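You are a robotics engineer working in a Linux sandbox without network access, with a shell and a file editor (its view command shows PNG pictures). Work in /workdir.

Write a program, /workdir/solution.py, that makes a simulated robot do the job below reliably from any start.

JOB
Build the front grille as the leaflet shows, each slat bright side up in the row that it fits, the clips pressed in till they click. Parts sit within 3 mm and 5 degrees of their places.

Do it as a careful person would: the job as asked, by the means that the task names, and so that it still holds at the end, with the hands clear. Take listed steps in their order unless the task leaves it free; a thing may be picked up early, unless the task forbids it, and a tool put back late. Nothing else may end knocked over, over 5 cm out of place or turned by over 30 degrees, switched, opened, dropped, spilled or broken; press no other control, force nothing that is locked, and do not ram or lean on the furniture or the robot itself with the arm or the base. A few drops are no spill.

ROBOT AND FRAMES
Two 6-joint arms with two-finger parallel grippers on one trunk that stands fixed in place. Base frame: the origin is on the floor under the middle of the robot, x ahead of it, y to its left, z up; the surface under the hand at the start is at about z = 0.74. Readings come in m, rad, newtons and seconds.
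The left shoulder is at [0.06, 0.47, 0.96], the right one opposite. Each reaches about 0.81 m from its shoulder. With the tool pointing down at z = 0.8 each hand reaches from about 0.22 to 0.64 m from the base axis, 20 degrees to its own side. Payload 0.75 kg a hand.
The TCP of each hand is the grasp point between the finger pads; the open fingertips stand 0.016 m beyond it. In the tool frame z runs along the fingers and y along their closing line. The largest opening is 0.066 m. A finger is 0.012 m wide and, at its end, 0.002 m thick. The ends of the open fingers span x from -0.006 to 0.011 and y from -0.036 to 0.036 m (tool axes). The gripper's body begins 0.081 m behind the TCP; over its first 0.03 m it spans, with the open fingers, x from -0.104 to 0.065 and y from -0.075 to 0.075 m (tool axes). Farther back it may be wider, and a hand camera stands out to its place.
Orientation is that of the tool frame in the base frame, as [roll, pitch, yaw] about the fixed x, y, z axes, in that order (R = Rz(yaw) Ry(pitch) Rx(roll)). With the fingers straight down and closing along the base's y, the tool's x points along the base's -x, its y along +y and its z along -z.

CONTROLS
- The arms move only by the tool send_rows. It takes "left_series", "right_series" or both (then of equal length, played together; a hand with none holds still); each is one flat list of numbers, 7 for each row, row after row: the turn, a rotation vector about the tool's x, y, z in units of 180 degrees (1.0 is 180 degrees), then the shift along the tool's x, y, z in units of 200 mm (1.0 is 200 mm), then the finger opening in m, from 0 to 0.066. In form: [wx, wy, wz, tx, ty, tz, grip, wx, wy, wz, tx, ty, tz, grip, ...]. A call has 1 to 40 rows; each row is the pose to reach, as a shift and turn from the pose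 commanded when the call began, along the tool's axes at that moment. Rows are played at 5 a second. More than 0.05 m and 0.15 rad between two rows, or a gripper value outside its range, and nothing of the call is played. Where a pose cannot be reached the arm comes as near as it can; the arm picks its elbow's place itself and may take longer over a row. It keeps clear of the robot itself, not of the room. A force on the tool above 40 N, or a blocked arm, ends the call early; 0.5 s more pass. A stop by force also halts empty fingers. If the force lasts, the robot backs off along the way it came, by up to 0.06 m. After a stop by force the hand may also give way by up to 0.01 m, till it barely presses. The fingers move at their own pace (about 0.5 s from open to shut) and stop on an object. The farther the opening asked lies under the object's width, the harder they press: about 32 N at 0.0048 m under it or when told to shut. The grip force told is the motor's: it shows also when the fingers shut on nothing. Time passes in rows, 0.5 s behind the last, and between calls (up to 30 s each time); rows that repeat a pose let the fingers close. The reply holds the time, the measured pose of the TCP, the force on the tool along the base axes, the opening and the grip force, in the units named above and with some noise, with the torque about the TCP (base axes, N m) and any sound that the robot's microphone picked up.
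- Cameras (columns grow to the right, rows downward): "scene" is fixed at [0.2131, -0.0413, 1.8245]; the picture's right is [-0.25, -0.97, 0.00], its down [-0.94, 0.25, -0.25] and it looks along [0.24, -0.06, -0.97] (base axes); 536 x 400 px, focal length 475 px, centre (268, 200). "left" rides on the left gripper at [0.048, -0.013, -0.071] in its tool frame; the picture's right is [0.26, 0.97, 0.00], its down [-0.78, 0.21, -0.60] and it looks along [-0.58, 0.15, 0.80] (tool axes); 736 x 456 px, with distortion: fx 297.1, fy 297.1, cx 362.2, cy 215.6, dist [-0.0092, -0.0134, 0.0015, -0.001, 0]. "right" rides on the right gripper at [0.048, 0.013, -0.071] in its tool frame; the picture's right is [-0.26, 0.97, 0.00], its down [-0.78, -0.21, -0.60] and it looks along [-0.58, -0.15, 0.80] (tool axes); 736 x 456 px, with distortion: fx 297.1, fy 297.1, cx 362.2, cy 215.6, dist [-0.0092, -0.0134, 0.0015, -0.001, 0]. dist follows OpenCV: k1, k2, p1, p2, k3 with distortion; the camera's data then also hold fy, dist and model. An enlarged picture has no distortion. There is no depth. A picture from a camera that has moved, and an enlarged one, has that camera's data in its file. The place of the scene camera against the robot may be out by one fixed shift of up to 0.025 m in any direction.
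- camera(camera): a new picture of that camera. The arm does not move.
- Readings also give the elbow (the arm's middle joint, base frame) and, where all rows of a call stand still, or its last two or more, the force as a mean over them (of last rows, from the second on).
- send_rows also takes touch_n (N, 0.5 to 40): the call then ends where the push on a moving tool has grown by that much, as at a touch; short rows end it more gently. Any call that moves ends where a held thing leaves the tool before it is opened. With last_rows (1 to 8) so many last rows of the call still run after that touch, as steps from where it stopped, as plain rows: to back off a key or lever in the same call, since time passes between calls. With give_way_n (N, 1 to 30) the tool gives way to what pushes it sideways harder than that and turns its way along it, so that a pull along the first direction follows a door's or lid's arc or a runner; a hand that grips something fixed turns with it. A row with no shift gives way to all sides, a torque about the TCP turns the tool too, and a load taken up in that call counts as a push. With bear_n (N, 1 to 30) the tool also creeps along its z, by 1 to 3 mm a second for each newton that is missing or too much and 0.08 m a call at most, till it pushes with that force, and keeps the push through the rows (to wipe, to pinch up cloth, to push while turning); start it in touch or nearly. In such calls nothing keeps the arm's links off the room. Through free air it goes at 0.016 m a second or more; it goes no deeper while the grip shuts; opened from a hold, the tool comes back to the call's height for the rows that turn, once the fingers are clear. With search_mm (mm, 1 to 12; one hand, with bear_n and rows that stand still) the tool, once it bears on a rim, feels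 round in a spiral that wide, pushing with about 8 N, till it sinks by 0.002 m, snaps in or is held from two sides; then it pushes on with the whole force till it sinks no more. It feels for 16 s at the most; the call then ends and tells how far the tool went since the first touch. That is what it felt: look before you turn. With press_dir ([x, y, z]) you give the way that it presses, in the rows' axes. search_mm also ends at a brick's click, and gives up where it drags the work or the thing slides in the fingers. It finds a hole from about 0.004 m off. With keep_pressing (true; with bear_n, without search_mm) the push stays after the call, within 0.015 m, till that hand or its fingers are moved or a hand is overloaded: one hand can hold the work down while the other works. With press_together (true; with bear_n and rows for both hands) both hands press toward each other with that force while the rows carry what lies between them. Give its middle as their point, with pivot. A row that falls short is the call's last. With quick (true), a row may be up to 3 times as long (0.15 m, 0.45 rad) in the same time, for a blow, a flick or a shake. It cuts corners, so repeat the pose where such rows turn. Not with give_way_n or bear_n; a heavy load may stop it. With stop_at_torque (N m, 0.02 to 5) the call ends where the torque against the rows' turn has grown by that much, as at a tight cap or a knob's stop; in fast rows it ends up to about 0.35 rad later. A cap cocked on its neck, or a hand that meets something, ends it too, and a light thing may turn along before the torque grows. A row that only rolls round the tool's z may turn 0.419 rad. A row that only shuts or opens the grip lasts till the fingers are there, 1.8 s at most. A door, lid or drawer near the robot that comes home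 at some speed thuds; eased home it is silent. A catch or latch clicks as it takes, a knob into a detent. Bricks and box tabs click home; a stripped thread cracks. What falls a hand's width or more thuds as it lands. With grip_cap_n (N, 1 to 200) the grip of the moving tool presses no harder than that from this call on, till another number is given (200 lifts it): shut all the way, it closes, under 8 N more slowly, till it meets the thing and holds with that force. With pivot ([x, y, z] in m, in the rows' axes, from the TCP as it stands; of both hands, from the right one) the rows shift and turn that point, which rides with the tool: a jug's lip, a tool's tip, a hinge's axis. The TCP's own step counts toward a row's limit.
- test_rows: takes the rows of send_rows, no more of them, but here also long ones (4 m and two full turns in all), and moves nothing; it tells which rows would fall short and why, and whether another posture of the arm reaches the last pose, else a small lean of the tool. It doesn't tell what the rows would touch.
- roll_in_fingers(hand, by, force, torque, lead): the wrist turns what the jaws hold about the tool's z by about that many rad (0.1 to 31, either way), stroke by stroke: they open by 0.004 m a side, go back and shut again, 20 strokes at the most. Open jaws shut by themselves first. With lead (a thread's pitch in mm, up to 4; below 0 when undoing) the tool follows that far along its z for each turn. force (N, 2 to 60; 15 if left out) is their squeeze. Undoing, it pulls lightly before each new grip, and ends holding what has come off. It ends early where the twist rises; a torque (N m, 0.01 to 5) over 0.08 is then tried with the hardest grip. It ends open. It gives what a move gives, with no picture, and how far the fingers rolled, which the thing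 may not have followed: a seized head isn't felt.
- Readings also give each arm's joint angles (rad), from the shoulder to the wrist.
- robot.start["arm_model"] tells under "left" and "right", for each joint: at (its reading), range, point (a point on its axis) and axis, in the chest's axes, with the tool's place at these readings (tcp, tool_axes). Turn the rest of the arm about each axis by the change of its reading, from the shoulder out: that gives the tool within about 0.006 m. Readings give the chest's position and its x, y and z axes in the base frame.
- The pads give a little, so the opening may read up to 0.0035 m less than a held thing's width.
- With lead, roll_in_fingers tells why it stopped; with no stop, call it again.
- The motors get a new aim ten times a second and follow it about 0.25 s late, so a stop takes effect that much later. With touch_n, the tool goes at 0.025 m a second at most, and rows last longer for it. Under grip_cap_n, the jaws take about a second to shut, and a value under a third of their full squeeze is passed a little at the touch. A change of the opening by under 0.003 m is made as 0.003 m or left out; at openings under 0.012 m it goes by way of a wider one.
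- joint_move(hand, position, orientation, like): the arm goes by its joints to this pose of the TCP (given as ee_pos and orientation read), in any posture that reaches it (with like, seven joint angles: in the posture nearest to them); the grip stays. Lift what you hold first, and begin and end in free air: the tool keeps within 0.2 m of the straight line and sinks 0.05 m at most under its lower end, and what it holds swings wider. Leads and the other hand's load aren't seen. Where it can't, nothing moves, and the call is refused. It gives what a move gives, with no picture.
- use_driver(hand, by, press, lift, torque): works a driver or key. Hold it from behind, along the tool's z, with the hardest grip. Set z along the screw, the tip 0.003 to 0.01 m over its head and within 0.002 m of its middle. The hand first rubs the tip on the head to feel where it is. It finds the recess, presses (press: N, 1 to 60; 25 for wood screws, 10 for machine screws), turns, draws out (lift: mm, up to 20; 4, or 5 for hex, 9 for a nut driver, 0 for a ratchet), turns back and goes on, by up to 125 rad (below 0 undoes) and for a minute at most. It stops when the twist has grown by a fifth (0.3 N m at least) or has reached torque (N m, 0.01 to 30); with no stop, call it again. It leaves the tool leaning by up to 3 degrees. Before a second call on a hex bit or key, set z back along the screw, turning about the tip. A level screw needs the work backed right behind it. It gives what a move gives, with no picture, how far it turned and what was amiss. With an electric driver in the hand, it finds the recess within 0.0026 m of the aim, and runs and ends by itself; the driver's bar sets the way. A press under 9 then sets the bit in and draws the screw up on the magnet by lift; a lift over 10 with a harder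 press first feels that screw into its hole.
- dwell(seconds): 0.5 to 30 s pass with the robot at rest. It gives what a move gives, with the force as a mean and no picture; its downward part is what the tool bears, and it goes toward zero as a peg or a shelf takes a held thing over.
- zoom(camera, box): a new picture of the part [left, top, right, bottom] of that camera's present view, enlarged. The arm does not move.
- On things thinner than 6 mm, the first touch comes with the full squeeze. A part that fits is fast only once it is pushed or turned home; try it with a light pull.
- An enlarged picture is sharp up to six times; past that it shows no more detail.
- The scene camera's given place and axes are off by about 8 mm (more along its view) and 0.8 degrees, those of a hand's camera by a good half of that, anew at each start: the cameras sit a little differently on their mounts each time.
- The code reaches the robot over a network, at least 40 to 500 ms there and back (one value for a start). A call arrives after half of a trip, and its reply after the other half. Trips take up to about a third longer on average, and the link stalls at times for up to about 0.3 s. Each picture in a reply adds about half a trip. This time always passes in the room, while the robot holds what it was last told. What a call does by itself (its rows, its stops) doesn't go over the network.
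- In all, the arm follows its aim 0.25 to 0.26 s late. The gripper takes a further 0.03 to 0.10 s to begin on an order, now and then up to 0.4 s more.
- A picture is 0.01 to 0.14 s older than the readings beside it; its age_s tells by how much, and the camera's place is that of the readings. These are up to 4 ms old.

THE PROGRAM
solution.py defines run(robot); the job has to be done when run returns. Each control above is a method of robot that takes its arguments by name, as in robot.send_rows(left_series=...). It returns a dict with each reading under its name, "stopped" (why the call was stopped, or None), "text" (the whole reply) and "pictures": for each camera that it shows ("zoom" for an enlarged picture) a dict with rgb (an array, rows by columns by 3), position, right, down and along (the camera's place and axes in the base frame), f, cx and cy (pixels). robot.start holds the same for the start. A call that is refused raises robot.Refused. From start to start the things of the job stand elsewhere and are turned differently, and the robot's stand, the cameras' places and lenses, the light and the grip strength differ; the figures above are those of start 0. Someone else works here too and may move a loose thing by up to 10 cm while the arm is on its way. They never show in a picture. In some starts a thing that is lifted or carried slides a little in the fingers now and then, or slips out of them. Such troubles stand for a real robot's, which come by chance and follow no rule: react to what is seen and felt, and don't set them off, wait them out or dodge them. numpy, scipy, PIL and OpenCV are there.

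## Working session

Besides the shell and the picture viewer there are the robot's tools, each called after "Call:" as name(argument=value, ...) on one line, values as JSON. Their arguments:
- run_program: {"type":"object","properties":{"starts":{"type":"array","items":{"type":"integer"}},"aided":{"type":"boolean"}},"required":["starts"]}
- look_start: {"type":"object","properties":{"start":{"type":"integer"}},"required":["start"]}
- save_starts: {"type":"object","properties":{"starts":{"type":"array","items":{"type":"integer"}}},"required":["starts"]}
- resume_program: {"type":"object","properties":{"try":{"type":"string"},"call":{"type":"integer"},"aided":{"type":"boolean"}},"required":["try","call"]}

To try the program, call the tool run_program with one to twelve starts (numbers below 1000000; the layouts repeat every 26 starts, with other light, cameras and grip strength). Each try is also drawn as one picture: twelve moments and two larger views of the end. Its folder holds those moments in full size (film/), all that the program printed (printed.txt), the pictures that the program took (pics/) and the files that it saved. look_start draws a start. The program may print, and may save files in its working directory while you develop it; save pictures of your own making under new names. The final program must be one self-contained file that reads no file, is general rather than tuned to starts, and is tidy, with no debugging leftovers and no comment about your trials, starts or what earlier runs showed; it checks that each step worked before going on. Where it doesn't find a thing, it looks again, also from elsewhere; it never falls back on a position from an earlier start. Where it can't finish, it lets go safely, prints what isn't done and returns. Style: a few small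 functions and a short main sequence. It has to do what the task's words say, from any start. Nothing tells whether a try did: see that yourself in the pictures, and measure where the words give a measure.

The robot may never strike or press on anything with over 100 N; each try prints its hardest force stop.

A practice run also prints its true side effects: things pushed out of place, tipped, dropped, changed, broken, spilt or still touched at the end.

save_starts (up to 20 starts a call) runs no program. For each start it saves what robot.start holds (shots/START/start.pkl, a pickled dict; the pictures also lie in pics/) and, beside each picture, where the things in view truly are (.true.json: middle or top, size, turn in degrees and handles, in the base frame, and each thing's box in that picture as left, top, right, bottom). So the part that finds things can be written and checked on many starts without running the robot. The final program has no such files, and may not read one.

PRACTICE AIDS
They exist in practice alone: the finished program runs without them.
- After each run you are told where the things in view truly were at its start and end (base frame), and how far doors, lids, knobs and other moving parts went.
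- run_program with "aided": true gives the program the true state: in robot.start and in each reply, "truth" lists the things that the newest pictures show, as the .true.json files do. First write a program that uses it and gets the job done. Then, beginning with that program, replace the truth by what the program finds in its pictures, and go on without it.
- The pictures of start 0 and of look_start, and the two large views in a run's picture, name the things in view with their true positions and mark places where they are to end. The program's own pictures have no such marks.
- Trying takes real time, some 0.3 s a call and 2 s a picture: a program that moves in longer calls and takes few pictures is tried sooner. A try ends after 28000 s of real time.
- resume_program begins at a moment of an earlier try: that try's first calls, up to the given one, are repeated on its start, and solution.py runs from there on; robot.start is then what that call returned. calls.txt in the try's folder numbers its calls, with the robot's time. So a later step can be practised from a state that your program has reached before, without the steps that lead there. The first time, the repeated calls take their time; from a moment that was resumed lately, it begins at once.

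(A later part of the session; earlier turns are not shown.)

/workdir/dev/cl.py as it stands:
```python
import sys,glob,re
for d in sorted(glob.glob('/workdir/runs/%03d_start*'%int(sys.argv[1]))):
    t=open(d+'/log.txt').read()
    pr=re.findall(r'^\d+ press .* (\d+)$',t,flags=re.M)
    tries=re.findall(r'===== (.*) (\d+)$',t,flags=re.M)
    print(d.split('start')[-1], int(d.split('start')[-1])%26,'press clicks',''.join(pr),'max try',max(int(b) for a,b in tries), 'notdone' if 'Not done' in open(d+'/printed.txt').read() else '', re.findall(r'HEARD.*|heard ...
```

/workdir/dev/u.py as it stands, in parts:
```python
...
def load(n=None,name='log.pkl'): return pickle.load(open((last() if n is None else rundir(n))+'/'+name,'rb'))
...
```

Call:
run_program(starts=[1079,1080,1081,1082,1083,1084,1085,1086,1090,1091,1098,1100])

```text
start 1079: the program ran to its end; ended at 1917 s after 903 calls; force stops 0; side effects: none; picture: runs/070_start1079/film.png
truly, at the start (base frame, m): grille frame middle [0.414, 0.022, 0.755], turned 77.0 degrees; shortest grille slat middle [0.49, 0.385, 0.76], turned 0.0 degrees; short grille slat middle [0.49, 0.505, 0.76], turned 0.0 degrees; medium grille slat middle [0.49, 0.345, 0.76], turned 0.0 degrees; long grille slat middle [0.49, 0.425, 0.76], turned 0.0 degrees; longest grille slat middle [0.49, 0.465, 0.76], turned 0.0 degrees; grille surround middle [0.475, -0.321, 0.747], turned -171.0 degrees; push clip middle [0.604, 0.241, 0.747], turned -50.0 degrees; push clip middle [0.62, 0.127, 0.766], turned -90.0 degrees; push clip middle [0.618, 0.057, 0.752], turned 7.0 degrees; push clip middle [0.609, -0.03, 0.747], turned 60.0 degrees; slat rest middle [0.49, 0.425, 0.746], turned 0.0 degrees; clip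 stand middle [0.62, 0.1, 0.757], turned -90.0 degrees
truly, at the end (base frame, m): grille frame middle [0.415, 0.021, 0.755], turned 77.0 degrees; shortest grille slat middle [0.467, 0.008, 0.756], turned 77.0 degrees; short grille slat middle [0.441, 0.015, 0.756], turned 77.0 degrees; medium grille slat middle [0.415, 0.021, 0.756], turned -103.0 degrees; long grille slat middle [0.388, 0.026, 0.756], turned -103.0 degrees; longest grille slat middle [0.362, 0.033, 0.756], turned -103.0 degrees; grille surround middle [0.415, 0.021, 0.772], turned 77.0 degrees; push clip middle [0.524, 0.113, 0.771], turned 127.0 degrees; push clip middle [0.298, -0.108, 0.771], turned -135.0 degrees; push clip middle [0.366, 0.188, 0.771], turned -27.0 degrees; push clip middle [0.472, -0.11, 0.771], turned -115.0 degrees
Setback: the fingers did not get hold of the part

start 1080: the program ran to its end; ended at 3645 s after 1562 calls; force stops 0; side effects: none; picture: runs/070_start1080/film.png
truly, at the start (base frame, m): grille frame middle [0.401, -0.049, 0.755], turned -85.0 degrees; shortest grille slat middle [0.461, 0.256, 0.76], turned 1.0 degrees; short grille slat middle [0.484, 0.445, 0.748], turned -19.0 degrees; medium grille slat middle [0.476, 0.215, 0.76], turned -176.0 degrees; long grille slat middle [0.461, 0.296, 0.76], turned 1.0 degrees; longest grille slat middle [0.536, 0.328, 0.76], turned 179.0 degrees; grille surround middle [0.381, -0.495, 0.747], turned 74.0 degrees; push clip middle [0.592, 0.118, 0.747], turned 68.0 degrees; push clip middle [0.583, -0.041, 0.752], turned -175.0 degrees; push clip middle [0.638, -0.118, 0.752], turned 93.0 degrees; push clip middle [0.646, -0.165, 0.766], turned -66.0 degrees; slat rest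 middle [0.461, 0.296, 0.746], turned 1.0 degrees; clip stand middle [0.612, -0.09, 0.757], turned -66.0 degrees
truly, at the end (base frame, m): grille frame middle [0.401, -0.052, 0.755], turned -85.0 degrees; shortest grille slat middle [0.347, -0.057, 0.756], turned -85.0 degrees; short grille slat middle [0.375, -0.055, 0.756], turned -85.0 degrees; medium grille slat middle [0.402, -0.052, 0.756], turned -85.0 degrees; long grille slat middle [0.428, -0.049, 0.756], turned 95.0 degrees; longest grille slat middle [0.455, -0.047, 0.756], turned 95.0 degrees; grille surround middle [0.402, -0.052, 0.772], turned -85.0 degrees; push clip middle [0.328, -0.174, 0.771], turned -74.0 degrees; push clip middle [0.472, 0.107, 0.771], turned -107.0 degrees; push clip middle [0.306, 0.054, 0.771], turned -139.0 degrees
Setback: the clip is askew in the fingers
Setback: the fingers did not get hold of the part
Setback: no clip is to be seen
Setback: no clip is to be seen
Setback: the fingers did not get hold of the part
Setback: the clip is askew in the fingers

start 1081: the program ran to its end; ended at 1795 s after 812 calls; force stops 0; side effects: none; picture: runs/070_start1081/film.png
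truly, at the start (base frame, m): grille frame middle [0.398, 0.036, 0.755], turned -96.0 degrees; shortest grille slat middle [0.504, 0.347, 0.76], turned -8.0 degrees; short grille slat middle [0.555, 0.499, 0.755], turned 7.0 degrees; medium grille slat middle [0.499, 0.307, 0.76], turned -8.0 degrees; long grille slat middle [0.51, 0.387, 0.76], turned -8.0 degrees; longest grille slat middle [0.515, 0.426, 0.76], turned -8.0 degrees; grille surround middle [0.492, -0.413, 0.747], turned -47.0 degrees; push clip middle [0.587, 0.217, 0.747], turned 15.0 degrees; push clip middle [0.589, 0.096, 0.766], turned -95.0 degrees; push clip middle [0.584, 0.041, 0.766], turned -95.0 degrees; push clip middle [0.558, -0.036, 0.749], turned 9.0 degrees; slat rest middle [0.51, 0.387, 0.746], turned -8.0 degrees; clip stand middle [0.587, 0.069, 0.757], turned -95.0 degrees
truly, at the end (base frame, m): grille frame middle [0.397, 0.037, 0.755], turned -97.0 degrees; shortest grille slat middle [0.343, 0.044, 0.756], turned -96.0 degrees; short grille slat middle [0.37, 0.04, 0.756], turned -96.0 degrees; medium grille slat middle [0.397, 0.037, 0.756], turned -96.0 degrees; long grille slat middle [0.424, 0.034, 0.756], turned -96.0 degrees; longest grille slat middle [0.451, 0.031, 0.756], turned -96.0 degrees; grille surround middle [0.397, 0.037, 0.772], turned -97.0 degrees; push clip middle [0.326, 0.16, 0.771], turned 88.0 degrees; push clip middle [0.499, 0.178, 0.771], turned -116.0 degrees; push clip middle [0.3, -0.067, 0.771], turned -135.0 degrees; push clip middle [0.464, -0.123, 0.771], turned 94.0 degrees

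start 1082: the program ran to its end; ended at 2169 s after 1025 calls; force stops 0; side effects: none; picture: runs/070_start1082/film.png
truly, at the start (base frame, m): grille frame middle [0.448, -0.169, 0.755], turned -92.0 degrees; shortest grille slat middle [0.437, 0.116, 0.76], turned -2.0 degrees; short grille slat middle [0.481, 0.297, 0.748], turned 7.0 degrees; medium grille slat middle [0.436, 0.076, 0.76], turned -2.0 degrees; long grille slat middle [0.439, 0.156, 0.76], turned -2.0 degrees; longest grille slat middle [0.44, 0.196, 0.76], turned -2.0 degrees; grille surround middle [0.498, -0.497, 0.747], turned 178.0 degrees; push clip middle [0.609, -0.032, 0.747], turned -141.0 degrees; push clip middle [0.633, -0.188, 0.752], turned -177.0 degrees; push clip middle [0.616, -0.265, 0.766], turned -103.0 degrees; push clip middle [0.604, -0.319, 0.766], turned -103.0 degrees; slat rest middle [0.439, 0.156, 0.746], turned -2.0 degrees; clip stand middle [0.623, -0.238, 0.757], turned -103.0 degrees
truly, at the end (base frame, m): grille frame middle [0.447, -0.171, 0.755], turned -92.0 degrees; shortest grille slat middle [0.393, -0.17, 0.756], turned -92.0 degrees; short grille slat middle [0.42, -0.171, 0.756], turned 88.0 degrees; medium grille slat middle [0.447, -0.171, 0.756], turned -92.0 degrees; long grille slat middle [0.474, -0.171, 0.756], turned -92.0 degrees; longest grille slat middle [0.501, -0.173, 0.756], turned 88.0 degrees; grille surround middle [0.447, -0.171, 0.772], turned -92.0 degrees; push clip middle [0.359, -0.283, 0.771], turned 55.0 degrees; push clip middle [0.536, -0.022, 0.771], turned 145.0 degrees; push clip middle [0.528, -0.325, 0.771], turned -111.0 degrees; push clip middle [0.365, -0.054, 0.771], turned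 -91.0 degrees

start 1083: the program ran to its end; ended at 1981 s after 981 calls; force stops 0; side effects: none; picture: runs/070_start1083/film.png
truly, at the start (base frame, m): grille frame middle [0.454, -0.096, 0.755], turned -92.0 degrees; shortest grille slat middle [0.428, 0.221, 0.76], turned -14.0 degrees; short grille slat middle [0.484, 0.388, 0.745], turned -1.0 degrees; medium grille slat middle [0.418, 0.182, 0.76], turned -14.0 degrees; long grille slat middle [0.437, 0.26, 0.76], turned -14.0 degrees; longest grille slat middle [0.447, 0.299, 0.76], turned -14.0 degrees; grille surround middle [0.468, -0.546, 0.747], turned 101.0 degrees; push clip middle [0.644, 0.076, 0.747], turned 3.0 degrees; push clip middle [0.62, -0.098, 0.766], turned -96.0 degrees; push clip middle [0.615, -0.153, 0.766], turned -96.0 degrees; push clip middle [0.612, -0.236, 0.749], turned -9.0 degrees; slat rest middle [0.437, 0.26, 0.746], turned -14.0 degrees; clip stand middle [0.617, -0.126, 0.757], turned -96.0 degrees
truly, at the end (base frame, m): grille frame middle [0.455, -0.094, 0.755], turned -92.0 degrees; shortest grille slat middle [0.4, -0.091, 0.756], turned 88.0 degrees; short grille slat middle [0.427, -0.094, 0.756], turned -92.0 degrees; medium grille slat middle [0.455, -0.093, 0.756], turned -92.0 degrees; long grille slat middle [0.481, -0.095, 0.756], turned 88.0 degrees; longest grille slat middle [0.508, -0.096, 0.756], turned 88.0 degrees; grille surround middle [0.455, -0.094, 0.772], turned -92.0 degrees; push clip middle [0.544, 0.055, 0.771], turned 153.0 degrees; push clip middle [0.535, -0.248, 0.771], turned -112.0 degrees; push clip middle [0.373, 0.023, 0.771], turned -78.0 degrees; push clip middle [0.366, -0.205, 0.771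], turned 33.0 degrees
Setback: the part slipped out of the fingers
Setback: the part slipped out of the fingers
Setback: the clip is askew in the fingers

start 1084: the program ran to its end; ended at 182 s after 120 calls; force stops 0; side effects: none; picture: runs/070_start1084/film.png
truly, at the start (base frame, m): grille frame middle [0.398, 0.045, 0.755], turned -88.0 degrees; shortest grille slat middle [0.433, 0.332, 0.76], turned 7.0 degrees; short grille slat middle [0.418, 0.451, 0.76], turned 7.0 degrees; medium grille slat middle [0.531, 0.276, 0.745], turned -175.0 degrees; long grille slat middle [0.428, 0.372, 0.76], turned 7.0 degrees; longest grille slat middle [0.423, 0.411, 0.76], turned 7.0 degrees; grille surround middle [0.479, -0.412, 0.747], turned -10.0 degrees; push clip middle [0.572, 0.075, 0.752], turned -23.0 degrees; push clip middle [0.573, 0.038, 0.766], turned -78.0 degrees; push clip middle [0.585, 0.004, 0.752], turned -153.0 degrees; push clip middle [0.595, -0.07, 0.766], turned -78.0 degrees; slat rest middle [0.428, 0.372, 0.746], turned 7.0 degrees; clip stand middle [0.578, 0.011, 0.757], turned -78.0 degrees
truly, at the end (base frame, m): grille frame middle [0.398, 0.045, 0.755], turned -88.0 degrees; shortest grille slat middle [0.433, 0.332, 0.76], turned 7.0 degrees; short grille slat middle [0.418, 0.451, 0.76], turned 7.0 degrees; medium grille slat middle [0.531, 0.276, 0.745], turned -175.0 degrees; long grille slat middle [0.428, 0.372, 0.76], turned 7.0 degrees; longest grille slat middle [0.423, 0.411, 0.76], turned 7.0 degrees; grille surround middle [0.479, -0.412, 0.747], turned -10.0 degrees; push clip middle [0.572, 0.075, 0.752], turned -23.0 degrees
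Setback: the right hand cannot look at the frame
Setback: the right hand cannot look at the frame
Setback: the right hand cannot look at the frame
Not done: slat 1
Not done: slat 2
Not done: slat 3
Not done: slat 4
Not done: slat 5
Not done: the surround
Not done: clip 1
Not done: clip 2
Not done: clip 3
Not done: clip 4

start 1085: the program ran to its end; ended at 1984 s after 937 calls; force stops 0; side effects: none; picture: runs/070_start1085/film.png
truly, at the start (base frame, m): grille frame middle [0.395, -0.036, 0.755], turned -88.0 degrees; shortest grille slat middle [0.416, 0.271, 0.76], turned -4.0 degrees; short grille slat middle [0.425, 0.391, 0.76], turned -4.0 degrees; medium grille slat middle [0.413, 0.231, 0.76], turned -4.0 degrees; long grille slat middle [0.419, 0.311, 0.76], turned -4.0 degrees; longest grille slat middle [0.422, 0.351, 0.76], turned -4.0 degrees; grille surround middle [0.454, -0.472, 0.747], turned -135.0 degrees; push clip middle [0.579, 0.095, 0.752], turned 100.0 degrees; push clip middle [0.589, 0.031, 0.766], turned -69.0 degrees; push clip middle [0.609, -0.02, 0.766], turned -69.0 degrees; push clip middle [0.629, -0.071, 0.766], turned -69.0 degrees; slat rest middle [0.419, 0.311, 0.746], turned -4.0 degrees; clip stand middle [0.599, 0.006, 0.757], turned -69.0 degrees
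truly, at the end (base frame, m): grille frame middle [0.396, -0.041, 0.755], turned -87.0 degrees; shortest grille slat middle [0.342, -0.043, 0.756], turned -87.0 degrees; short grille slat middle [0.369, -0.042, 0.756], turned -87.0 degrees; medium grille slat middle [0.396, -0.041, 0.756], turned -87.0 degrees; long grille slat middle [0.423, -0.039, 0.756], turned 93.0 degrees; longest grille slat middle [0.45, -0.038, 0.756], turned 93.0 degrees; grille surround middle [0.396, -0.041, 0.772], turned -87.0 degrees; push clip middle [0.317, -0.16, 0.771], turned -116.0 degrees; push clip middle [0.473, 0.115, 0.771], turned -67.0 degrees; push clip middle [0.488, -0.188, 0.771], turned -39.0 degrees; push clip middle [0.305, 0.069, 0.771], turned -42.0 degrees
Setback: the stand came up with the clip

start 1086: the program ran to its end; ended at 2492 s after 1001 calls; force stops 0; side effects: none; picture: runs/070_start1086/film.png
truly, at the start (base frame, m): grille frame middle [0.416, -0.095, 0.755], turned -88.0 degrees; shortest grille slat middle [0.444, 0.191, 0.76], turned -12.0 degrees; short grille slat middle [0.537, 0.348, 0.748], turned 15.0 degrees; medium grille slat middle [0.436, 0.152, 0.76], turned -12.0 degrees; long grille slat middle [0.452, 0.231, 0.76], turned -12.0 degrees; longest grille slat middle [0.461, 0.27, 0.76], turned -12.0 degrees; grille surround middle [0.545, -0.483, 0.747], turned 156.0 degrees; push clip middle [0.602, 0.044, 0.747], turned 148.0 degrees; push clip middle [0.646, -0.113, 0.752], turned 76.0 degrees; push clip middle [0.616, -0.201, 0.752], turned 48.0 degrees; push clip middle [0.619, -0.253, 0.766], turned -103.0 degrees; slat rest middle [0.452, 0.231, 0.746], turned -12.0 degrees; clip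 stand middle [0.638, -0.172, 0.757], turned -103.0 degrees
truly, at the end (base frame, m): grille frame middle [0.419, -0.101, 0.755], turned -87.0 degrees; shortest grille slat middle [0.366, -0.103, 0.756], turned 93.0 degrees; short grille slat middle [0.392, -0.102, 0.756], turned -88.0 degrees; medium grille slat middle [0.419, -0.101, 0.756], turned -87.0 degrees; long grille slat middle [0.446, -0.099, 0.756], turned -87.0 degrees; longest grille slat middle [0.473, -0.099, 0.756], turned 93.0 degrees; grille surround middle [0.419, -0.101, 0.772], turned -87.0 degrees; push clip middle [0.339, -0.219, 0.771], turned -50.0 degrees; push clip middle [0.497, 0.054, 0.771], turned -4.0 degrees; push clip middle [0.511, -0.249, 0.771], turned -167.0 degrees; push clip middle [0.329, 0.009, 0.771], turned -54.0 degrees
Setback: the fingers did not get hold of the part

start 1090: the program ran to its end; ended at 2297 s after 943 calls; force stops 0; side effects: none; picture: runs/070_start1090/film.png
truly, at the start (base frame, m): grille frame middle [0.393, -0.079, 0.755], turned -90.0 degrees; shortest grille slat middle [0.424, 0.223, 0.76], turned -8.0 degrees; short grille slat middle [0.442, 0.341, 0.76], turned -8.0 degrees; medium grille slat middle [0.418, 0.183, 0.76], turned -8.0 degrees; long grille slat middle [0.43, 0.262, 0.76], turned -8.0 degrees; longest grille slat middle [0.469, 0.285, 0.76], turned 173.0 degrees; grille surround middle [0.616, -0.415, 0.747], turned 172.0 degrees; push clip middle [0.551, 0.111, 0.766], turned -79.0 degrees; push clip middle [0.55, 0.038, 0.752], turned -9.0 degrees; push clip middle [0.566, -0.016, 0.752], turned 13.0 degrees; push clip middle [0.58, -0.139, 0.747], turned -70.0 degrees; slat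 rest middle [0.43, 0.262, 0.746], turned -8.0 degrees; clip stand middle [0.567, 0.03, 0.757], turned -79.0 degrees
truly, at the end (base frame, m): grille frame middle [0.393, -0.08, 0.755], turned -90.0 degrees; shortest grille slat middle [0.34, -0.08, 0.756], turned -91.0 degrees; short grille slat middle [0.366, -0.079, 0.756], turned 90.0 degrees; medium grille slat middle [0.394, -0.079, 0.756], turned 90.0 degrees; long grille slat middle [0.42, -0.079, 0.756], turned 90.0 degrees; longest grille slat middle [0.447, -0.079, 0.756], turned -90.0 degrees; grille surround middle [0.393, -0.079, 0.772], turned -91.0 degrees; push clip middle [0.309, 0.036, 0.771], turned -108.0 degrees; push clip middle [0.307, -0.193, 0.771], turned 169.0 degrees; push clip middle [0.48, 0.071, 0.771], turned 21.0 degrees

start 1091: the program ran to its end; ended at 1930 s after 926 calls; force stops 0; side effects: none; picture: runs/070_start1091/film.png
truly, at the start (base frame, m): grille frame middle [0.415, 0.0, 0.755], turned -95.0 degrees; shortest grille slat middle [0.451, 0.328, 0.76], turned -7.0 degrees; short grille slat middle [0.465, 0.447, 0.76], turned -7.0 degrees; medium grille slat middle [0.446, 0.288, 0.76], turned -7.0 degrees; long grille slat middle [0.456, 0.367, 0.76], turned -7.0 degrees; longest grille slat middle [0.46, 0.407, 0.76], turned -7.0 degrees; grille surround middle [0.541, -0.427, 0.747], turned 168.0 degrees; push clip middle [0.543, 0.104, 0.747], turned -71.0 degrees; push clip middle [0.584, 0.035, 0.752], turned 20.0 degrees; push clip middle [0.58, -0.063, 0.766], turned -85.0 degrees; push clip middle [0.599, -0.195, 0.747], turned 76.0 degrees; slat rest middle [0.456, 0.367, 0.746], turned -7.0 degrees; clip stand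 middle [0.578, -0.035, 0.757], turned -85.0 degrees
truly, at the end (base frame, m): grille frame middle [0.418, -0.004, 0.755], turned -94.0 degrees; shortest grille slat middle [0.363, 0.001, 0.756], turned -94.0 degrees; short grille slat middle [0.39, -0.001, 0.756], turned -94.0 degrees; medium grille slat middle [0.417, -0.003, 0.756], turned 86.0 degrees; long grille slat middle [0.444, -0.005, 0.756], turned -94.0 degrees; longest grille slat middle [0.471, -0.007, 0.756], turned 86.0 degrees; grille surround middle [0.418, -0.004, 0.772], turned -94.0 degrees; push clip middle [0.491, -0.161, 0.771], turned -38.0 degrees; push clip middle [0.514, 0.141, 0.771], turned 76.0 degrees; push clip middle [0.324, -0.111, 0.771], turned -58.0 degrees; push clip middle [0.342, 0.117, 0.771], turned -100.0 degrees
Setback: the part slipped out of the fingers
Setback: the right arm was stopped: stopped in row 15 (right hand): the held thing left the tool; the commanded pose is now the measured one
Setback: the part slipped out of the fingers

start 1098: the program ran to its end; ended at 1905 s after 897 calls; force stops 0; side effects: none; picture: runs/070_start1098/film.png
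truly, at the start (base frame, m): grille frame middle [0.446, -0.086, 0.755], turned -85.0 degrees; shortest grille slat middle [0.414, 0.229, 0.76], turned -4.0 degrees; short grille slat middle [0.422, 0.349, 0.76], turned -4.0 degrees; medium grille slat middle [0.411, 0.189, 0.76], turned -4.0 degrees; long grille slat middle [0.417, 0.269, 0.76], turned -4.0 degrees; longest grille slat middle [0.42, 0.309, 0.76], turned -4.0 degrees; grille surround middle [0.485, -0.438, 0.747], turned 178.0 degrees; push clip middle [0.604, 0.002, 0.749], turned -23.0 degrees; push clip middle [0.62, -0.073, 0.766], turned -90.0 degrees; push clip middle [0.585, -0.238, 0.747], turned 178.0 degrees; push clip middle [0.623, -0.264, 0.747], turned 164.0 degrees; slat rest middle [0.417, 0.269, 0.746], turned -4.0 degrees; clip stand middle [0.62, -0.1, 0.757], turned -90.0 degrees
truly, at the end (base frame, m): grille frame middle [0.446, -0.085, 0.755], turned -85.0 degrees; shortest grille slat middle [0.392, -0.09, 0.756], turned 95.0 degrees; short grille slat middle [0.419, -0.087, 0.756], turned 95.0 degrees; medium grille slat middle [0.446, -0.085, 0.756], turned 95.0 degrees; long grille slat middle [0.473, -0.083, 0.756], turned 95.0 degrees; longest grille slat middle [0.5, -0.08, 0.756], turned 95.0 degrees; grille surround middle [0.446, -0.085, 0.772], turned -85.0 degrees; push clip middle [0.517, 0.074, 0.771], turned -151.0 degrees

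start 1100: the program ran to its end; ended at 1660 s after 810 calls; force stops 0; side effects: none; picture: runs/070_start1100/film.png
truly, at the start (base frame, m): grille frame middle [0.417, -0.087, 0.755], turned -84.0 degrees; shortest grille slat middle [0.522, 0.175, 0.76], turned 178.0 degrees; short grille slat middle [0.47, 0.396, 0.748], turned -27.0 degrees; medium grille slat middle [0.441, 0.151, 0.76], turned -1.0 degrees; long grille slat middle [0.442, 0.231, 0.76], turned -1.0 degrees; longest grille slat middle [0.442, 0.271, 0.76], turned -1.0 degrees; grille surround middle [0.648, -0.423, 0.747], turned 0.0 degrees; push clip middle [0.576, 0.012, 0.747], turned -93.0 degrees; push clip middle [0.636, -0.114, 0.752], turned -70.0 degrees; push clip middle [0.637, -0.136, 0.752], turned -18.0 degrees; push clip middle [0.625, -0.21, 0.752], turned 63.0 degrees; slat rest middle [0.442, 0.231, 0.746], turned -1.0 degrees; clip stand middle [0.644, -0.122, 0.757], turned -92.0 degrees
truly, at the end (base frame, m): grille frame middle [0.416, -0.086, 0.755], turned -83.0 degrees; shortest grille slat middle [0.362, -0.092, 0.756], turned 97.0 degrees; short grille slat middle [0.389, -0.088, 0.756], turned 97.0 degrees; medium grille slat middle [0.415, -0.086, 0.756], turned -83.0 degrees; long grille slat middle [0.442, -0.082, 0.756], turned 97.0 degrees; longest grille slat middle [0.469, -0.079, 0.756], turned 97.0 degrees; grille surround middle [0.416, -0.086, 0.772], turned -83.0 degrees; push clip middle [0.518, -0.226, 0.771], turned 43.0 degrees; push clip middle [0.318, 0.017, 0.771], turned -32.0 degrees; push clip middle [0.345, -0.209, 0.771], turned 81.0 degrees; push clip middle [0.482, 0.075, 0.771], turned 177.0 degrees
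```

```bash
cd /workdir; python3 dev/cl.py 70; cat runs/070_start1084/log.txt | cut -c1-200; cat src/d_calibrate.py
```

```text
1079 13 press clicks 1111 max try 2  []
1080 14 press clicks 1111 max try 6  []
1081 15 press clicks 1111 max try 0  []
1082 16 press clicks 1111 max try 1  []
1083 17 press clicks 1111 max try 2  []
6 find frame 0.56 [443.4 397.6 724.2]
6 things [0.22 0.91 0.19]
40 TROUBLE the right hand cannot look at the frame 
46 find frame 0.61 [621.3 695.4 531.8]
46 things [0.17 1.03 0.12]
80 TROUBLE the right hand cannot look at the frame 
86 find frame 0.61 [623.5 698.4 529.9]
86 things [0.17 1.03 0.12]
120 TROUBLE the right hand cannot look at the frame 
# ---------------------------------------------------------------- calibration

FRAME_OUTLINE = np.array([[191.5, 99.5], [-191.5, 99.5], [-148, -99.5], [148, -99.5]]) / 1000
FRAME_HEIGHT, FLOOR = 0.029, 0.004
CELL = np.array([0.009715, 0.00865])
FIRST_CELL = -CELL / [2, 3]
GAZE = pose(turn=-0.26 * Y)


def frame_edges(view, T):
    return silhouette(view, T, [prism(FRAME_OUTLINE, 0, FRAME_HEIGHT)])


def nearest_cell(points):
    """The honeycomb's lattice vectors nearest to the given ones."""
    row = np.round(points[..., 1] / CELL[1])
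    column = np.round(points[..., 0] / CELL[0] - row / 2) + row / 2
    return np.stack([column, row], axis=-1) * CELL


def find_cells(view, frame, threshold):
    """The middles of the honeycomb's cells in the frame's axes, as the view's pose has them."""
    pixel, half, corner = 0.0005, 12, np.array([-0.2, -0.12])
    patch = grid([-half * pixel] * 2, [(half + 0.5) * pixel] * 2, 0, pixel)[..., :2]
    sides = np.abs((patch - nearest_cell(patch)) @ circle(1, 6).T).max(axis=2)
    cell = cv2.GaussianBlur(np.float32(np.clip((sides - 0.0039) / pixel, 0, 1)), (0, 0), 1.2)
    floor = view.sample(np.log(view.light + 8), view.project(apply(frame, grid(corner, -corner, FLOOR, pixel))))
    score = cv2.matchTemplate(cv2.GaussianBlur(np.nan_to_num(floor), (0, 0), 0.7), cell, cv2.TM_CCOEFF_NORMED)
    peaks = (score == cv2.dilate(score, np.ones((11, 11)))) & (score > threshold) & (score < 0.999)
    v, u = np.array(np.nonzero(peaks[1:-1, 1:-1])) + 1
    before, after = np.c_[score[v, u - 1], score[v - 1, u]], np.c_[score[v, u + 1], score[v + 1, u]]
    fine = 0.5 * (after - before) / (2 * score[v, u, None] - before - after + 1e-9)
    return corner + (np.c_[u, v] + fine + half) * pixel


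def link_cells(cells):
    """The largest patch of neighbouring cells, and where each lies in an exact lattice."""
    steps = nearest_cell(circle(CELL[0], 6))
    gaps, neighbours = cKDTree(cells).query(cells[:, None] + steps)
    best, left = {}, set(range(len(cells)))
    while len(left) > len(best):
        queue = [left.pop()]
        patch = {queue[0]: np.zeros(2)}
        for i in queue:
            for step, gap, j in zip(steps, gaps[i], neighbours[i]):
                if gap < 0.0022 and j in left:
                    left.remove(j)
                    queue.append(j)
                    patch[j] = patch[i] + step
        best = max(best, patch, key=len)
    seen, exact = cells[list(best)], np.array(list(best.values()))
    return seen, exact + nearest_cell((seen - exact).mean(axis=0) - FIRST_CELL) + FIRST_CELL


def aim_by_honeycomb(view, frame):
    """Corrects the view's pose, up to whole cells; tells whether that worked."""
    def on_floor(cells):
        return apply(frame, np.insert(cells, 2, FLOOR, axis=1))

    def misses(step):
        view.T = stepped(start, step)
        return (view.project(on_floor(exact)) - pixels).ravel()

    for threshold in (0.45, 0.65, 0.7):
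        cells = find_cells(view, frame, threshold)
        if len(cells) < 50:
            return False
        seen, exact = link_cells(cells)
        start, pixels = view.T, view.project(on_floor(seen))
        step = least_squares(misses, np.zeros(6), loss="soft_l1", f_scale=0.3, x_scale=0.01).x
        miss = np.median(np.abs(misses(step)))
    return len(seen) >= 50 and miss < 0.15


def fit_arm(arm, views, level_weight):
    """Fits the joint offsets, the base and the camera's mount to the measured camera poses."""
    spread = np.r_[[0.1] * 6, 0.03, 0.03, 0.01, 0.02, 0.02, 0.04, [0.02] * 6]
    weights = np.r_[level_weight, level_weight, 1, 0.25, 0.25, 0.25] / 0.0002

    def misses(x):
        offsets, base, step = (x * spread).reshape(3, 6)
        arm.offsets, arm.mount = offsets, stepped(arm.given_mount, step)
        arm.base = stepped(pose(arm.shoulder), base) @ pose(-arm.shoulder)
        return np.array([step_to(arm.tool(view.q) @ arm.mount, view.T) * weights for view in views])

    x = least_squares(lambda x: np.r_[misses(x).ravel(), x], np.zeros(18), loss="soft_l1", f_scale=2).x
    return np.abs(misses(x)).max(axis=1)


def finger_edges(view, _):
    """The straight edges of both fingertips that the hand's camera sees against the table."""
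    corners = np.array([[7.5, 0, 15.7], [-1.5, 0, 15.7], [-17.8, 4.5, -30], [13.5, 13.25, -10], [8.3, 2.1, 15.7]])
    a = corners / 1000 + (view.width / 2 - 0.0001) * Y
    b = a * [1, -1, 1]
    return [*a[[1, 2, 4]], *b[[0, 1, 3]]], [*a[[0, 1, 3]], *b[[1, 2, 4]]]


def viewpoints(arm, frame, count, rng):
    """Well spread arm postures from which the hand's camera sees the honeycomb."""
    postures = []
    for _ in range(1500):
        tilt, spin = rng.uniform(-0.65, 0.65, 2), rng.uniform(-np.pi, np.pi)
        middle = apply(frame, [rng.uniform(-0.05, 0.05), 0, 0])
        gaze = pose(middle, [*tilt, 0]) @ pose(rng.uniform(0.2, 0.28) * Z, spin * Z) @ DOWN
        T = gaze @ inv(GAZE) @ pose(-arm.mount[:3, 3])
        q = arm.solve(T)
        if q is not None and norm(tilt) < 0.65 and abs(q[5]) < 2.4 and 0.29 < T[0, 3] < 0.55 and T[2, 3] > TABLE + 0.11:
            postures.append(q)
    if len(postures) < count:
        raise Trouble(f"the {arm.side} hand cannot look at the frame")
    postures = np.array(postures)
    scaled = postures / postures.std(axis=0)
    chosen = [0]
    while len(chosen) < count:
        chosen.append(cKDTree(scaled[chosen]).query(scaled)[0].argmax())
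    return sorted(postures[chosen], key=lambda q: q[5])


def count_cells(arm, views, frame):
    """Shifts the views by whole cells till they agree with each other and with the frame's outline."""
    def contrast(shift):
        T, total = pose(frame[:3, :2] @ shift) @ frame, 0
        for view, (points, ways) in zip(views, outlines):
            rise = find_edges(view, view.light, apply(T, points), ways @ T[:3, :3].T, 1)[2]
            total += np.clip(rise - 15, 0, 25).sum()
        return total

    misses = [step_to(view.T, arm.tool(view.q) @ arm.mount)[:3] @ frame[:3, :2] for view in views]
    for view, miss in zip(views, misses):
        view.T = pose(frame[:3, :2] @ nearest_cell(miss - misses[0] + nearest_cell(misses[0]))) @ view.T
    outlines = [along(*frame_edges(view, frame), 0.01) for view in views]
    shifts = np.unique(nearest_cell(grid([-0.06] * 2, [0.06] * 2, 0, 0.004)).reshape(-1, 2), axis=0)
    shift = max(shifts, key=contrast)
    for view in views:
        view.T = pose(-frame[:3, :2] @ shift) @ view.T


def watch_honeycomb(bench, arm, frame):
    """Views of the honeycomb from many postures, each with its camera's pose worked out."""
    views = []
    for q in viewpoints(arm, frame, 11, np.random.default_rng(0)):
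        bench.travel(arm, q)
        arm.rest()
        view = arm.look()
        if aim_by_honeycomb(view, frame):
            views.append(view)
    return views


def calibrate(arm, views, frame):
    """Makes the true pose of the arm's camera known against the frame."""
    fit_arm(arm, views, 0)
    views = [arm.unfingered(view) for view in views]
    count_cells(arm, views, frame)
    misses = fit_arm(arm, views, 1)
    LOG('calibrated', arm.side, len(views), misses.round(1))
    return np.median(misses) < 4


def find_fingers(bench, arm):
    """Makes the fingers' true place known against the hand's camera."""
    spot = pose([0.42, 1.3 * arm.shoulder[1], TABLE + 0.14]) @ DOWN
    bench.travel(arm, arm.solve(spot))
    views = []
    for width in (0.04, OPEN):
        arm.set_grip(width)
        views.append(arm.look((184, 90, 552, 318)))
        views[-1].T = arm.mount
    fingers, share = fit_outline(np.eye(4), views, finger_edges, lambda view: view.light,
                                 [0.001] * 3 + [0.004, 0.004, 0.05], (20, 8, 3, 3), 0.001)
    LOG('fingers', round(share, 2), mm(step_to(np.eye(4), fingers)))
    if share > 0.5:
        arm.tip, arm.mount = fingers, inv(fingers) @ arm.mountTraceback (most recent call last):
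  File "/workdir/dev/cl.py", line 6, in <module>
    print(d.split('start')[-1], int(d.split('start')[-1])%26,'press clicks',''.join(pr),'max try',max(int(b) for a,b in tries), 'notdone' if 'Not done' in open(d+'/printed.txt').read() else '', re.findall(r'HEARD.*|heard.*',t)[:8])
                                                                                                  ~~~^^^^^^^^^^^^^^^^^^^^^^^^^
ValueError: max() iterable argument is empty
```

View /workdir/runs/070_start1084/film.png

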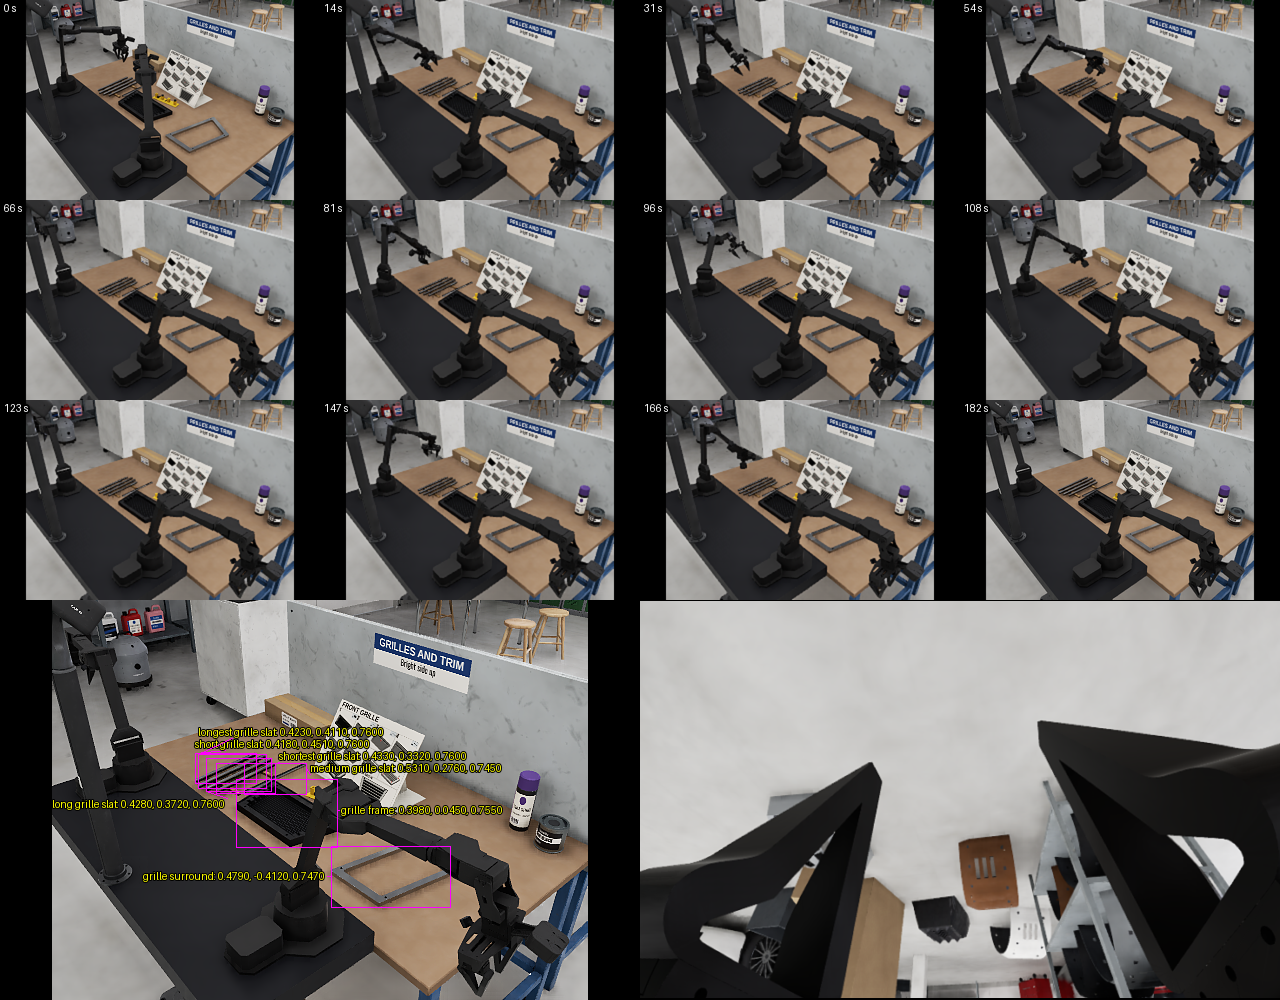

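```bash
cd /workdir && cat > dev/n11.py <<'E'
import glob,json,numpy as np
D={}
for f in glob.glob('/workdir/runs/*_start*/pics/000_scene.json')+glob.glob('/workdir/shots/*/pics/000_scene.json'):
    s=int(f.split('/')[3].split('start')[-1]); D[s]=json.load(open(f))
print(len(D))
rows=[]
for s,p in D.items():
    a=np.array(p['along']); rows.append((np.degrees(np.arccos(-a[2])),s,np.round(p['position'],2),round(p['f'])))
rows.sort(key=lambda r:-r[0])
for r in rows[:26]: print('%.0f'%r[0],r[1],r[1]%26,r[2],r[3])
print(np.histogram([r[0] for r in rows],np.arange(0,75,5))[0])
E
python3 dev/n11.py; ls runs/070_start1084/pics | head -5; cat src/c_arm.py | sed -n 1,75p
```

```text
182
59 49 23 [-0.79 -1.11  1.83] 550
58 1084 18 [-0.53 -1.23  1.79] 550
56 1055 15 [ 0.22 -0.95  1.43] 478
55 1064 24 [0.05 1.38 1.85] 550
54 1039 25 [-0.51 -1.67  2.18] 550
50 1048 8 [0.16 0.78 1.46] 398
50 8 8 [ 0.3  -0.89  1.45] 484
50 145 15 [-0.24  1.27  1.97] 550
48 154 24 [0.25 0.74 1.5 ] 409
48 135 5 [ 0.58 -0.87  1.45] 379
47 129 25 [-0.23 -1.19  2.09] 550
47 1074 8 [ 0.16 -0.79  1.53] 467
46 1072 6 [0.08 1.23 2.01] 550
45 107 3 [0.03 0.92 1.82] 494
45 1059 19 [-0.37  0.93  2.08] 550
44 11 11 [-0.2   0.18  1.59] 550
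44 128 24 [0.35 0.95 1.83] 545
43 138 8 [0.09 0.67 1.57] 378
43 109 5 [-0.12  0.31  1.49] 422
43 1056 16 [0.46 0.63 1.52] 421
42 110 6 [0.47 0.67 1.58] 399
42 124 20 [0.29 0.63 1.57] 374
42 151 21 [0.15 0.77 1.84] 483
41 140 10 [ 0.12 -1.17  2.22] 550
41 1022 8 [0.17 0.67 1.61] 367
40 112 8 [ 0.01 -0.87  1.9 ] 550
[ 0  8 55 75 10  0  3  5 12  9  2  3  0  0]
000_left.json
000_left.png
000_right.json
000_right.png
000_scene.json
# ---------------------------------------------------------------- arms

UPPER_ARM, FOREARM, HAND = np.array([0.05955, 0, 0.3]), 0.3, 0.199744
LOW = np.array([-2.0, -1.7, 0.5, -2.9, 0.25, -2.95])
HIGH = np.array([2.0, 1.2, 2.3, 2.9, 1.9, 2.95])
LEEWAY = np.array([0.1, 0.015, 0.25, 0.08, 0.1, 0.06])
DOWN = turned(Y, 180)
OPEN, SHUT = 0.066, 0.003
FINGER = np.array([[15.7, -1.5, 8.3, 2.2], [-10, -10.7, 13.5, 13.3],
                   [-30, -18, 22, 24], [-74, -33, 34, 31]]) / 1000
FINGER_SIDE = np.array([[-1.5, 15.7], [8.3, 15.7], [17.3, -30], [7.8, -30],
                        [2.1, -1.6], [-8.4, -30], [-18.9, -30]]) / 1000


def finger_solids(width):
    """Each finger as convex pieces between its cross-sections (z, x from, x to, thickness)."""
    rings = [[[x, width / 2 + y, z] for x in (near, far) for y in (0, thick)] for z, near, far, thick in FINGER]
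    return [np.array(a + b) * [1, side, 1] for a, b in zip(rings, rings[1:]) for side in (1, -1)]


def forward(shoulder, q):
    T = pose(shoulder, q[0] * Z) @ pose(turn=q[1] * Y) @ pose(UPPER_ARM, (q[2] - np.pi / 2) * Y)
    T = T @ pose(FOREARM * X, q[3] * X) @ pose(turn=q[4] * Y) @ pose(turn=q[5] * X)
    return T @ pose(HAND * X, np.pi / 2 * Y)


def inverse(shoulder, T):
    """Joint angles with the elbow up and the wrist bent down; None if out of reach."""
    x, y, z = T[:3, 3] - HAND * T[:3, 2] - shoulder
    upper, span, kink = norm(UPPER_ARM), norm([x, y, z]), np.arctan2(UPPER_ARM[0], UPPER_ARM[2])
    if not 0.1 < span < upper + FOREARM - 1e-5:
        return None
    lift = np.arccos((upper ** 2 + span ** 2 - FOREARM ** 2) / (2 * upper * span))
    bend = np.arccos((upper ** 2 + FOREARM ** 2 - span ** 2) / (2 * upper * FOREARM))
    q = [np.arctan2(y, x), np.arctan2(np.hypot(x, y), z) - lift - kink, np.pi - bend + kink]
    M = pose(turn=(np.pi / 2 - q[1] - q[2]) * Y) @ pose(turn=-q[0] * Z) @ T
    wrist = [np.arctan2(M[1, 2], -M[2, 2]), np.arccos(M[0, 2]), np.arctan2(M[0, 1], -M[0, 0])]
    return np.array(q + wrist)


class Arm:
    """One arm. Poses are true ones; joint angles are those that the motors read."""

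    def __init__(self, robot, side):
        self.robot, self.side = robot, side
        self.shoulder = np.array([0.06, 0.47 if side == "left" else -0.47, 0.96])
        self.base, self.offsets, self.tip = np.eye(4), np.zeros(6), np.eye(4)
        self.clicks = 0
        self.take(robot.start)
        self.given_mount = inv(self.read) @ camera_pose(robot.start["pictures"][side])
        self.mount = self.given_mount
        self.grip, self.load, self.grasp = OPEN, None, None
        self.way, self.error = np.zeros(6), np.zeros(6)
        self.parked = np.array([1.5 * np.sign(self.shoulder[1]), 0.3, 1.2, 0, 1.5, 0])
        self.aim, self.goal, self.lost = None, self.q, True

    def take(self, reply):
        self.reply = reply
        turn = Rotation.from_euler("xyz", reply[self.side + "_orientation"]).as_rotvec()
        self.read = pose(reply[self.side + "_ee_pos"], turn)
        self.q = inverse(self.shoulder, self.read)
        self.width = reply[self.side + "_grip_width"]
        self.clicks += "snap" in str(reply.get("heard"))

    def tool(self, q=None):
        return self.base @ forward(self.shoulder, (self.q if q is None else q) + self.offsets) @ self.tip

    def solve(self, T, leeway=0):
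        q = inverse(self.shoulder, inv(self.base) @ T @ inv(self.tip))
        if q is None:
            return None
        q = q - self.offsets
        return q if (q > LOW - leeway).all() and (q < HIGH + leeway).all() else None

    def command(self, q):
```

```bash
cd /workdir && sed -n 14,108p src/e_parts.py; sed -n '/^def blackness/,/^def fit_outline/p' src/b_view.py | head -110
```

```text
REST_BARS = [rectangle(0.007, 0.095) + [x, 0] for x in (-0.085, 0.085)]
LEAFLET_SOLID = np.array([[x, y, z] for x, z in ((0, 0), (0.193, 0), (0.085, 0.275)) for y in (-0.21, 0.21)])


def spot(view, image, height, cell, polygons, yaws, area=AREA):
    """The score and the pose on the table of the best match for a shape at this height."""
    score, T = next(best_matches(view, image, area, TABLE + height, cell, polygons, yaws, 0.012))
    return score, raised(T, -height)


def off_frame(view):
    """Low on the dark frame, and no higher on anything else than on the table."""
    image = view.warmth + view.light / 2
    return np.minimum(image, usual(view, image))


def spot_frame(view, area, spread):
    """The pose of the dark blot that is most like the frame, and the share of its outline that is borne out."""
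    blots = best_matches(view, narrow(view, greyness(view), 0.3), area, TABLE + FRAME_HEIGHT / 2, 0.004,
                         [FRAME_OUTLINE], range(0, 360, 3), 0.012)
    inside, fits = grid([-0.12, -0.05], [0.12, 0.05], FLOOR, 0.004), []
    for (score, guess), spin in itertools.product(itertools.islice(blots, 4), (0, 180)):
        guess = raised(guess, -FRAME_HEIGHT / 2) @ turned(Z, spin)
        T, share = fit_outline(guess, [view], frame_edges, off_frame, spread, (14, 6, 3, 3))
        dark = np.nan_to_num(view.sample(blackness(view), view.project(apply(T, inside)))).mean()
        fits.append((score * dark * share ** 2, T, share))
    return max(fits, key=lambda fit: fit[0])[1:]


def fit_stand(views, T, reach):
    return fit_outline(T, views, lambda view, T: silhouette(view, T, STAND_SOLIDS), lambda view: -view.warmth,
                       [0.003, 0.003, 0, 0, 0, 0.03], (reach, 3, 2), 0.002)[0]


def spot_stand(view):
    image = np.clip(4 * yellowness(view) - 1.6, 0, 1)
    score, T = spot(view, image, 0.005, 0.002, [STAND_SOLIDS[0][:4, :2]], range(0, 180, 3))
    return score, fit_stand([view], T, 5)


def spot_rest(view):
    image = np.clip(np.nan_to_num(view.warmth) / usual(view, view.warmth) - 1, 0, 0.3) / 0.3
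    return spot(view, image * (yellowness(view) < 0.55), 0.012, 0.002, REST_BARS, range(0, 180, 3))


def spot_leaflet(view, frame):
    """The leaflet's front edge beyond the frame, with table before it and paper behind it."""
    pale = np.clip(1.6 - 2 * yellowness(view) / usual(view, yellowness(view)), 0, 1)
    image, options = pale - narrow(view, pale, 0.05), []
    for yaw in range(-40, 41, 2):
        spots = apply(pose([0.72, 0, TABLE]) @ turned(Z, yaw), grid([-0.3, -0.7], [0.3, 0.7], 0, 0.004))
        strips = cv2.blur(np.nan_to_num(view.sample(image, view.project(spots))), (5, 105))
        rise = np.roll(strips, -3, axis=1) - np.roll(strips, 3, axis=1)
        score = (rise - spots[..., 0] + 0.7) * (abs(spots[..., :2] - [0.74, frame[1, 3]]) < [0.12, 0.25]).all(axis=2)
        options.append((score.max(), pose(spots.reshape(-1, 3)[score.argmax()]) @ turned(Z, yaw)))
    return max(options, key=lambda option: option[0])


def spot_surround(view):
    return spot(view, narrow(view, greyness(view), 0.07), SURROUND_HEIGHT, 0.004, RAILS, range(0, 360, 3))


def spot_slats(view, area=AREA):
    """Rough poses and lengths of the grey bars in a view."""
    image, steps, found = narrow(view, greyness(view), 0.05), np.arange(-0.25, 0.25, 0.001), []
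    for score, T in best_matches(view, image, area, TABLE + 0.024, 0.002, [rectangle(0.13, 0.004)],
                                 np.arange(0, 180, 1.5), min(0.02, 0.012 / view.T[2, 2] ** 2)):
        if score < 0.3:
            return found
        lines = apply(T, np.outer(steps, X) + 0.003 * np.outer([-1, 0, 1], Y)[:, None])
        bare = steps[~(view.sample(image, view.project(lines)).max(axis=0) > 0.5)]
        start, end = bare[bare < 0].max(initial=-1), bare[bare >= 0].min(initial=1)
        if 0.2 < end - start < 0.4:
            found.append((T @ pose((start + end) / 2 * X), end - start))


def spot_clips(view):
    """Rough places of small black things: those that stand free, then those next to what is blanked out."""
    for blank in (1, 0):
        image = narrow(view, np.nan_to_num(blackness(view), nan=blank), 0.04) * np.isfinite(view.light)
        matches = best_matches(view, image, AREA, TABLE + 0.02, 0.002, [circle(0.007)], [0], 0.014)
        for score, T in itertools.islice(matches, 6):
            if score > 0.45 and T[0, 3] > 0.24:
                yield T[:3, 3], not blank


def spot_fallen_clip(view, frame):
    """The score and place of the best clip-coloured blot on the grille, long stripes aside."""
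    spots = grid([-0.163, -0.093], [0.163, 0.093], 0.028, 0.001)
    spots[..., 0] *= 1 + 1.5 * spots[..., 1]
    top = np.nan_to_num(view.sample(duskiness(view), view.project(apply(frame, spots))))
    top -= np.maximum(*(cv2.morphologyEx(top, cv2.MORPH_OPEN, np.ones(line)) for line in ((1, 45), (45, 1))))
    scores = cv2.blur(top, (13, 13))
    return scores.max(), apply(frame, spots.reshape(-1, 3)[scores.argmax()])

def blackness(view):
    return np.clip(2.5 - 4 * view.rgb[..., 0] / usual(view, view.rgb[..., 0]), 0, 1)


def duskiness(view):
    """One on a clip's shade, which is lighter than the honeycomb and darker than the slats."""
    shade = view.rgb[..., 0] / usual(view, view.rgb[..., 0])
    return np.minimum(shade / 0.04 - 0.75, 3 - shade / 0.15).clip(0, 1)


def yellowness(view):
    return np.nan_to_num(view.warmth / (view.rgb[..., 0] + 20))


def narrow(view, image, width):
    """The image without the things in it that are wider than width."""
    radius = int(width / 2 * view.f / (view.T[2, 3] - TABLE) * abs(view.T[2, 2]))
    return cv2.morphologyEx(image, cv2.MORPH_TOPHAT, np.ones((2 * radius + 1,) * 2))


def grid(low, high, height, cell):
    xs, ys = np.meshgrid(np.arange(low[0], high[0], cell), np.arange(low[1], high[1], cell))
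    return np.dstack([xs, ys, np.full(xs.shape, height)])


def silhouette(view, T, solids):
    """The outlines of convex solids as segments that have the outside on their left."""
    starts, ends = [], []
    for corners in solids:
        seen = apply(inv(view.T) @ T, corners)
        flat = (seen[:, :2] / np.maximum(seen[:, 2:], 0.005)).astype(np.float32)
        hull = cv2.convexHull(flat, returnPoints=False).ravel()
        starts += list(corners[hull])
        ends += list(corners[np.roll(hull, -1)])
    return starts, ends


def find_edges(view, image, points, ways, reach):
    """Where the image rises most steeply outward, near each point of an outline."""
    pixels = view.project(points)
    ahead = unit(view.project(points + 1e-4 * ways) - pixels + 1e-9)
    outward = ahead[:, ::-1] * [1, -1]
    offsets = np.arange(-reach - 1, reach + 1.1, 0.5)
    lines = pixels[:, None] + offsets[:, None] * outward[:, None]
    profile = sum(view.sample(image, lines + k * ahead[:, None]) for k in (-1, 0, 1)) / 3
    rise = np.nan_to_num(profile[:, 4:] - profile[:, :-4])
    peak = np.clip(rise.argmax(axis=1), 1, rise.shape[1] - 2)
    before, best, after = (rise[np.arange(len(peak)), peak + k] for k in (-1, 0, 1))
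    fine = np.clip(0.25 * (after - before) / np.maximum(2 * best - before - after, 1e-6), -0.5, 0.5)
    return pixels + (offsets[peak + 2] + fine)[:, None] * outward, outward, best


def fit_outline(T, views, outline, image_of, spread, reaches, spacing=0.004):
```

Call:
save_starts(starts=[3000,3001,3002,3003,3004,3005,3006,3007,3008,3009,3010,3011,3012,3013,3014,3015,3016,3017,3018,3019])

```text
shots/3000: start.pkl, pics/000_scene.true.json, pics/000_right.true.json, pics/000_left.true.json
shots/3001: start.pkl, pics/000_scene.true.json, pics/000_right.true.json, pics/000_left.true.json
shots/3002: start.pkl, pics/000_scene.true.json, pics/000_right.true.json, pics/000_left.true.json
shots/3003: start.pkl, pics/000_scene.true.json, pics/000_right.true.json, pics/000_left.true.json
shots/3004: start.pkl, pics/000_scene.true.json, pics/000_right.true.json, pics/000_left.true.json
shots/3005: start.pkl, pics/000_scene.true.json, pics/000_right.true.json, pics/000_left.true.json
shots/3006: start.pkl, pics/000_scene.true.json, pics/000_right.true.json, pics/000_left.true.json
shots/3007: start.pkl, pics/000_scene.true.json, pics/000_right.true.json, pics/000_left.true.json
shots/3008: start.pkl, pics/000_scene.true.json, pics/000_right.true.json, pics/000_left.true.json
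shots/3009: start.pkl, pics/000_scene.true.json, pics/000_right.true.json, pics/000_left.true.json
shots/3010: start.pkl, pics/000_scene.true.json, pics/000_right.true.json, pics/000_left.true.json
shots/3011: start.pkl, pics/000_scene.true.json, pics/000_right.true.json, pics/000_left.true.json
shots/3012: start.pkl, pics/000_scene.true.json, pics/000_right.true.json, pics/000_left.true.json
shots/3013: start.pkl, pics/000_scene.true.json, pics/000_right.true.json, pics/000_left.true.json
shots/3014: start.pkl, pics/000_scene.true.json, pics/000_right.true.json, pics/000_left.true.json
shots/3015: start.pkl, pics/000_scene.true.json, pics/000_right.true.json, pics/000_left.true.json
shots/3016: start.pkl, pics/000_scene.true.json, pics/000_right.true.json, pics/000_left.true.json
shots/3017: start.pkl, pics/000_scene.true.json, pics/000_right.true.json, pics/000_left.true.json
shots/3018: start.pkl, pics/000_scene.true.json, pics/000_right.true.json, pics/000_left.true.json
shots/3019: start.pkl, pics/000_scene.true.json, pics/000_right.true.json, pics/000_left.true.json
```

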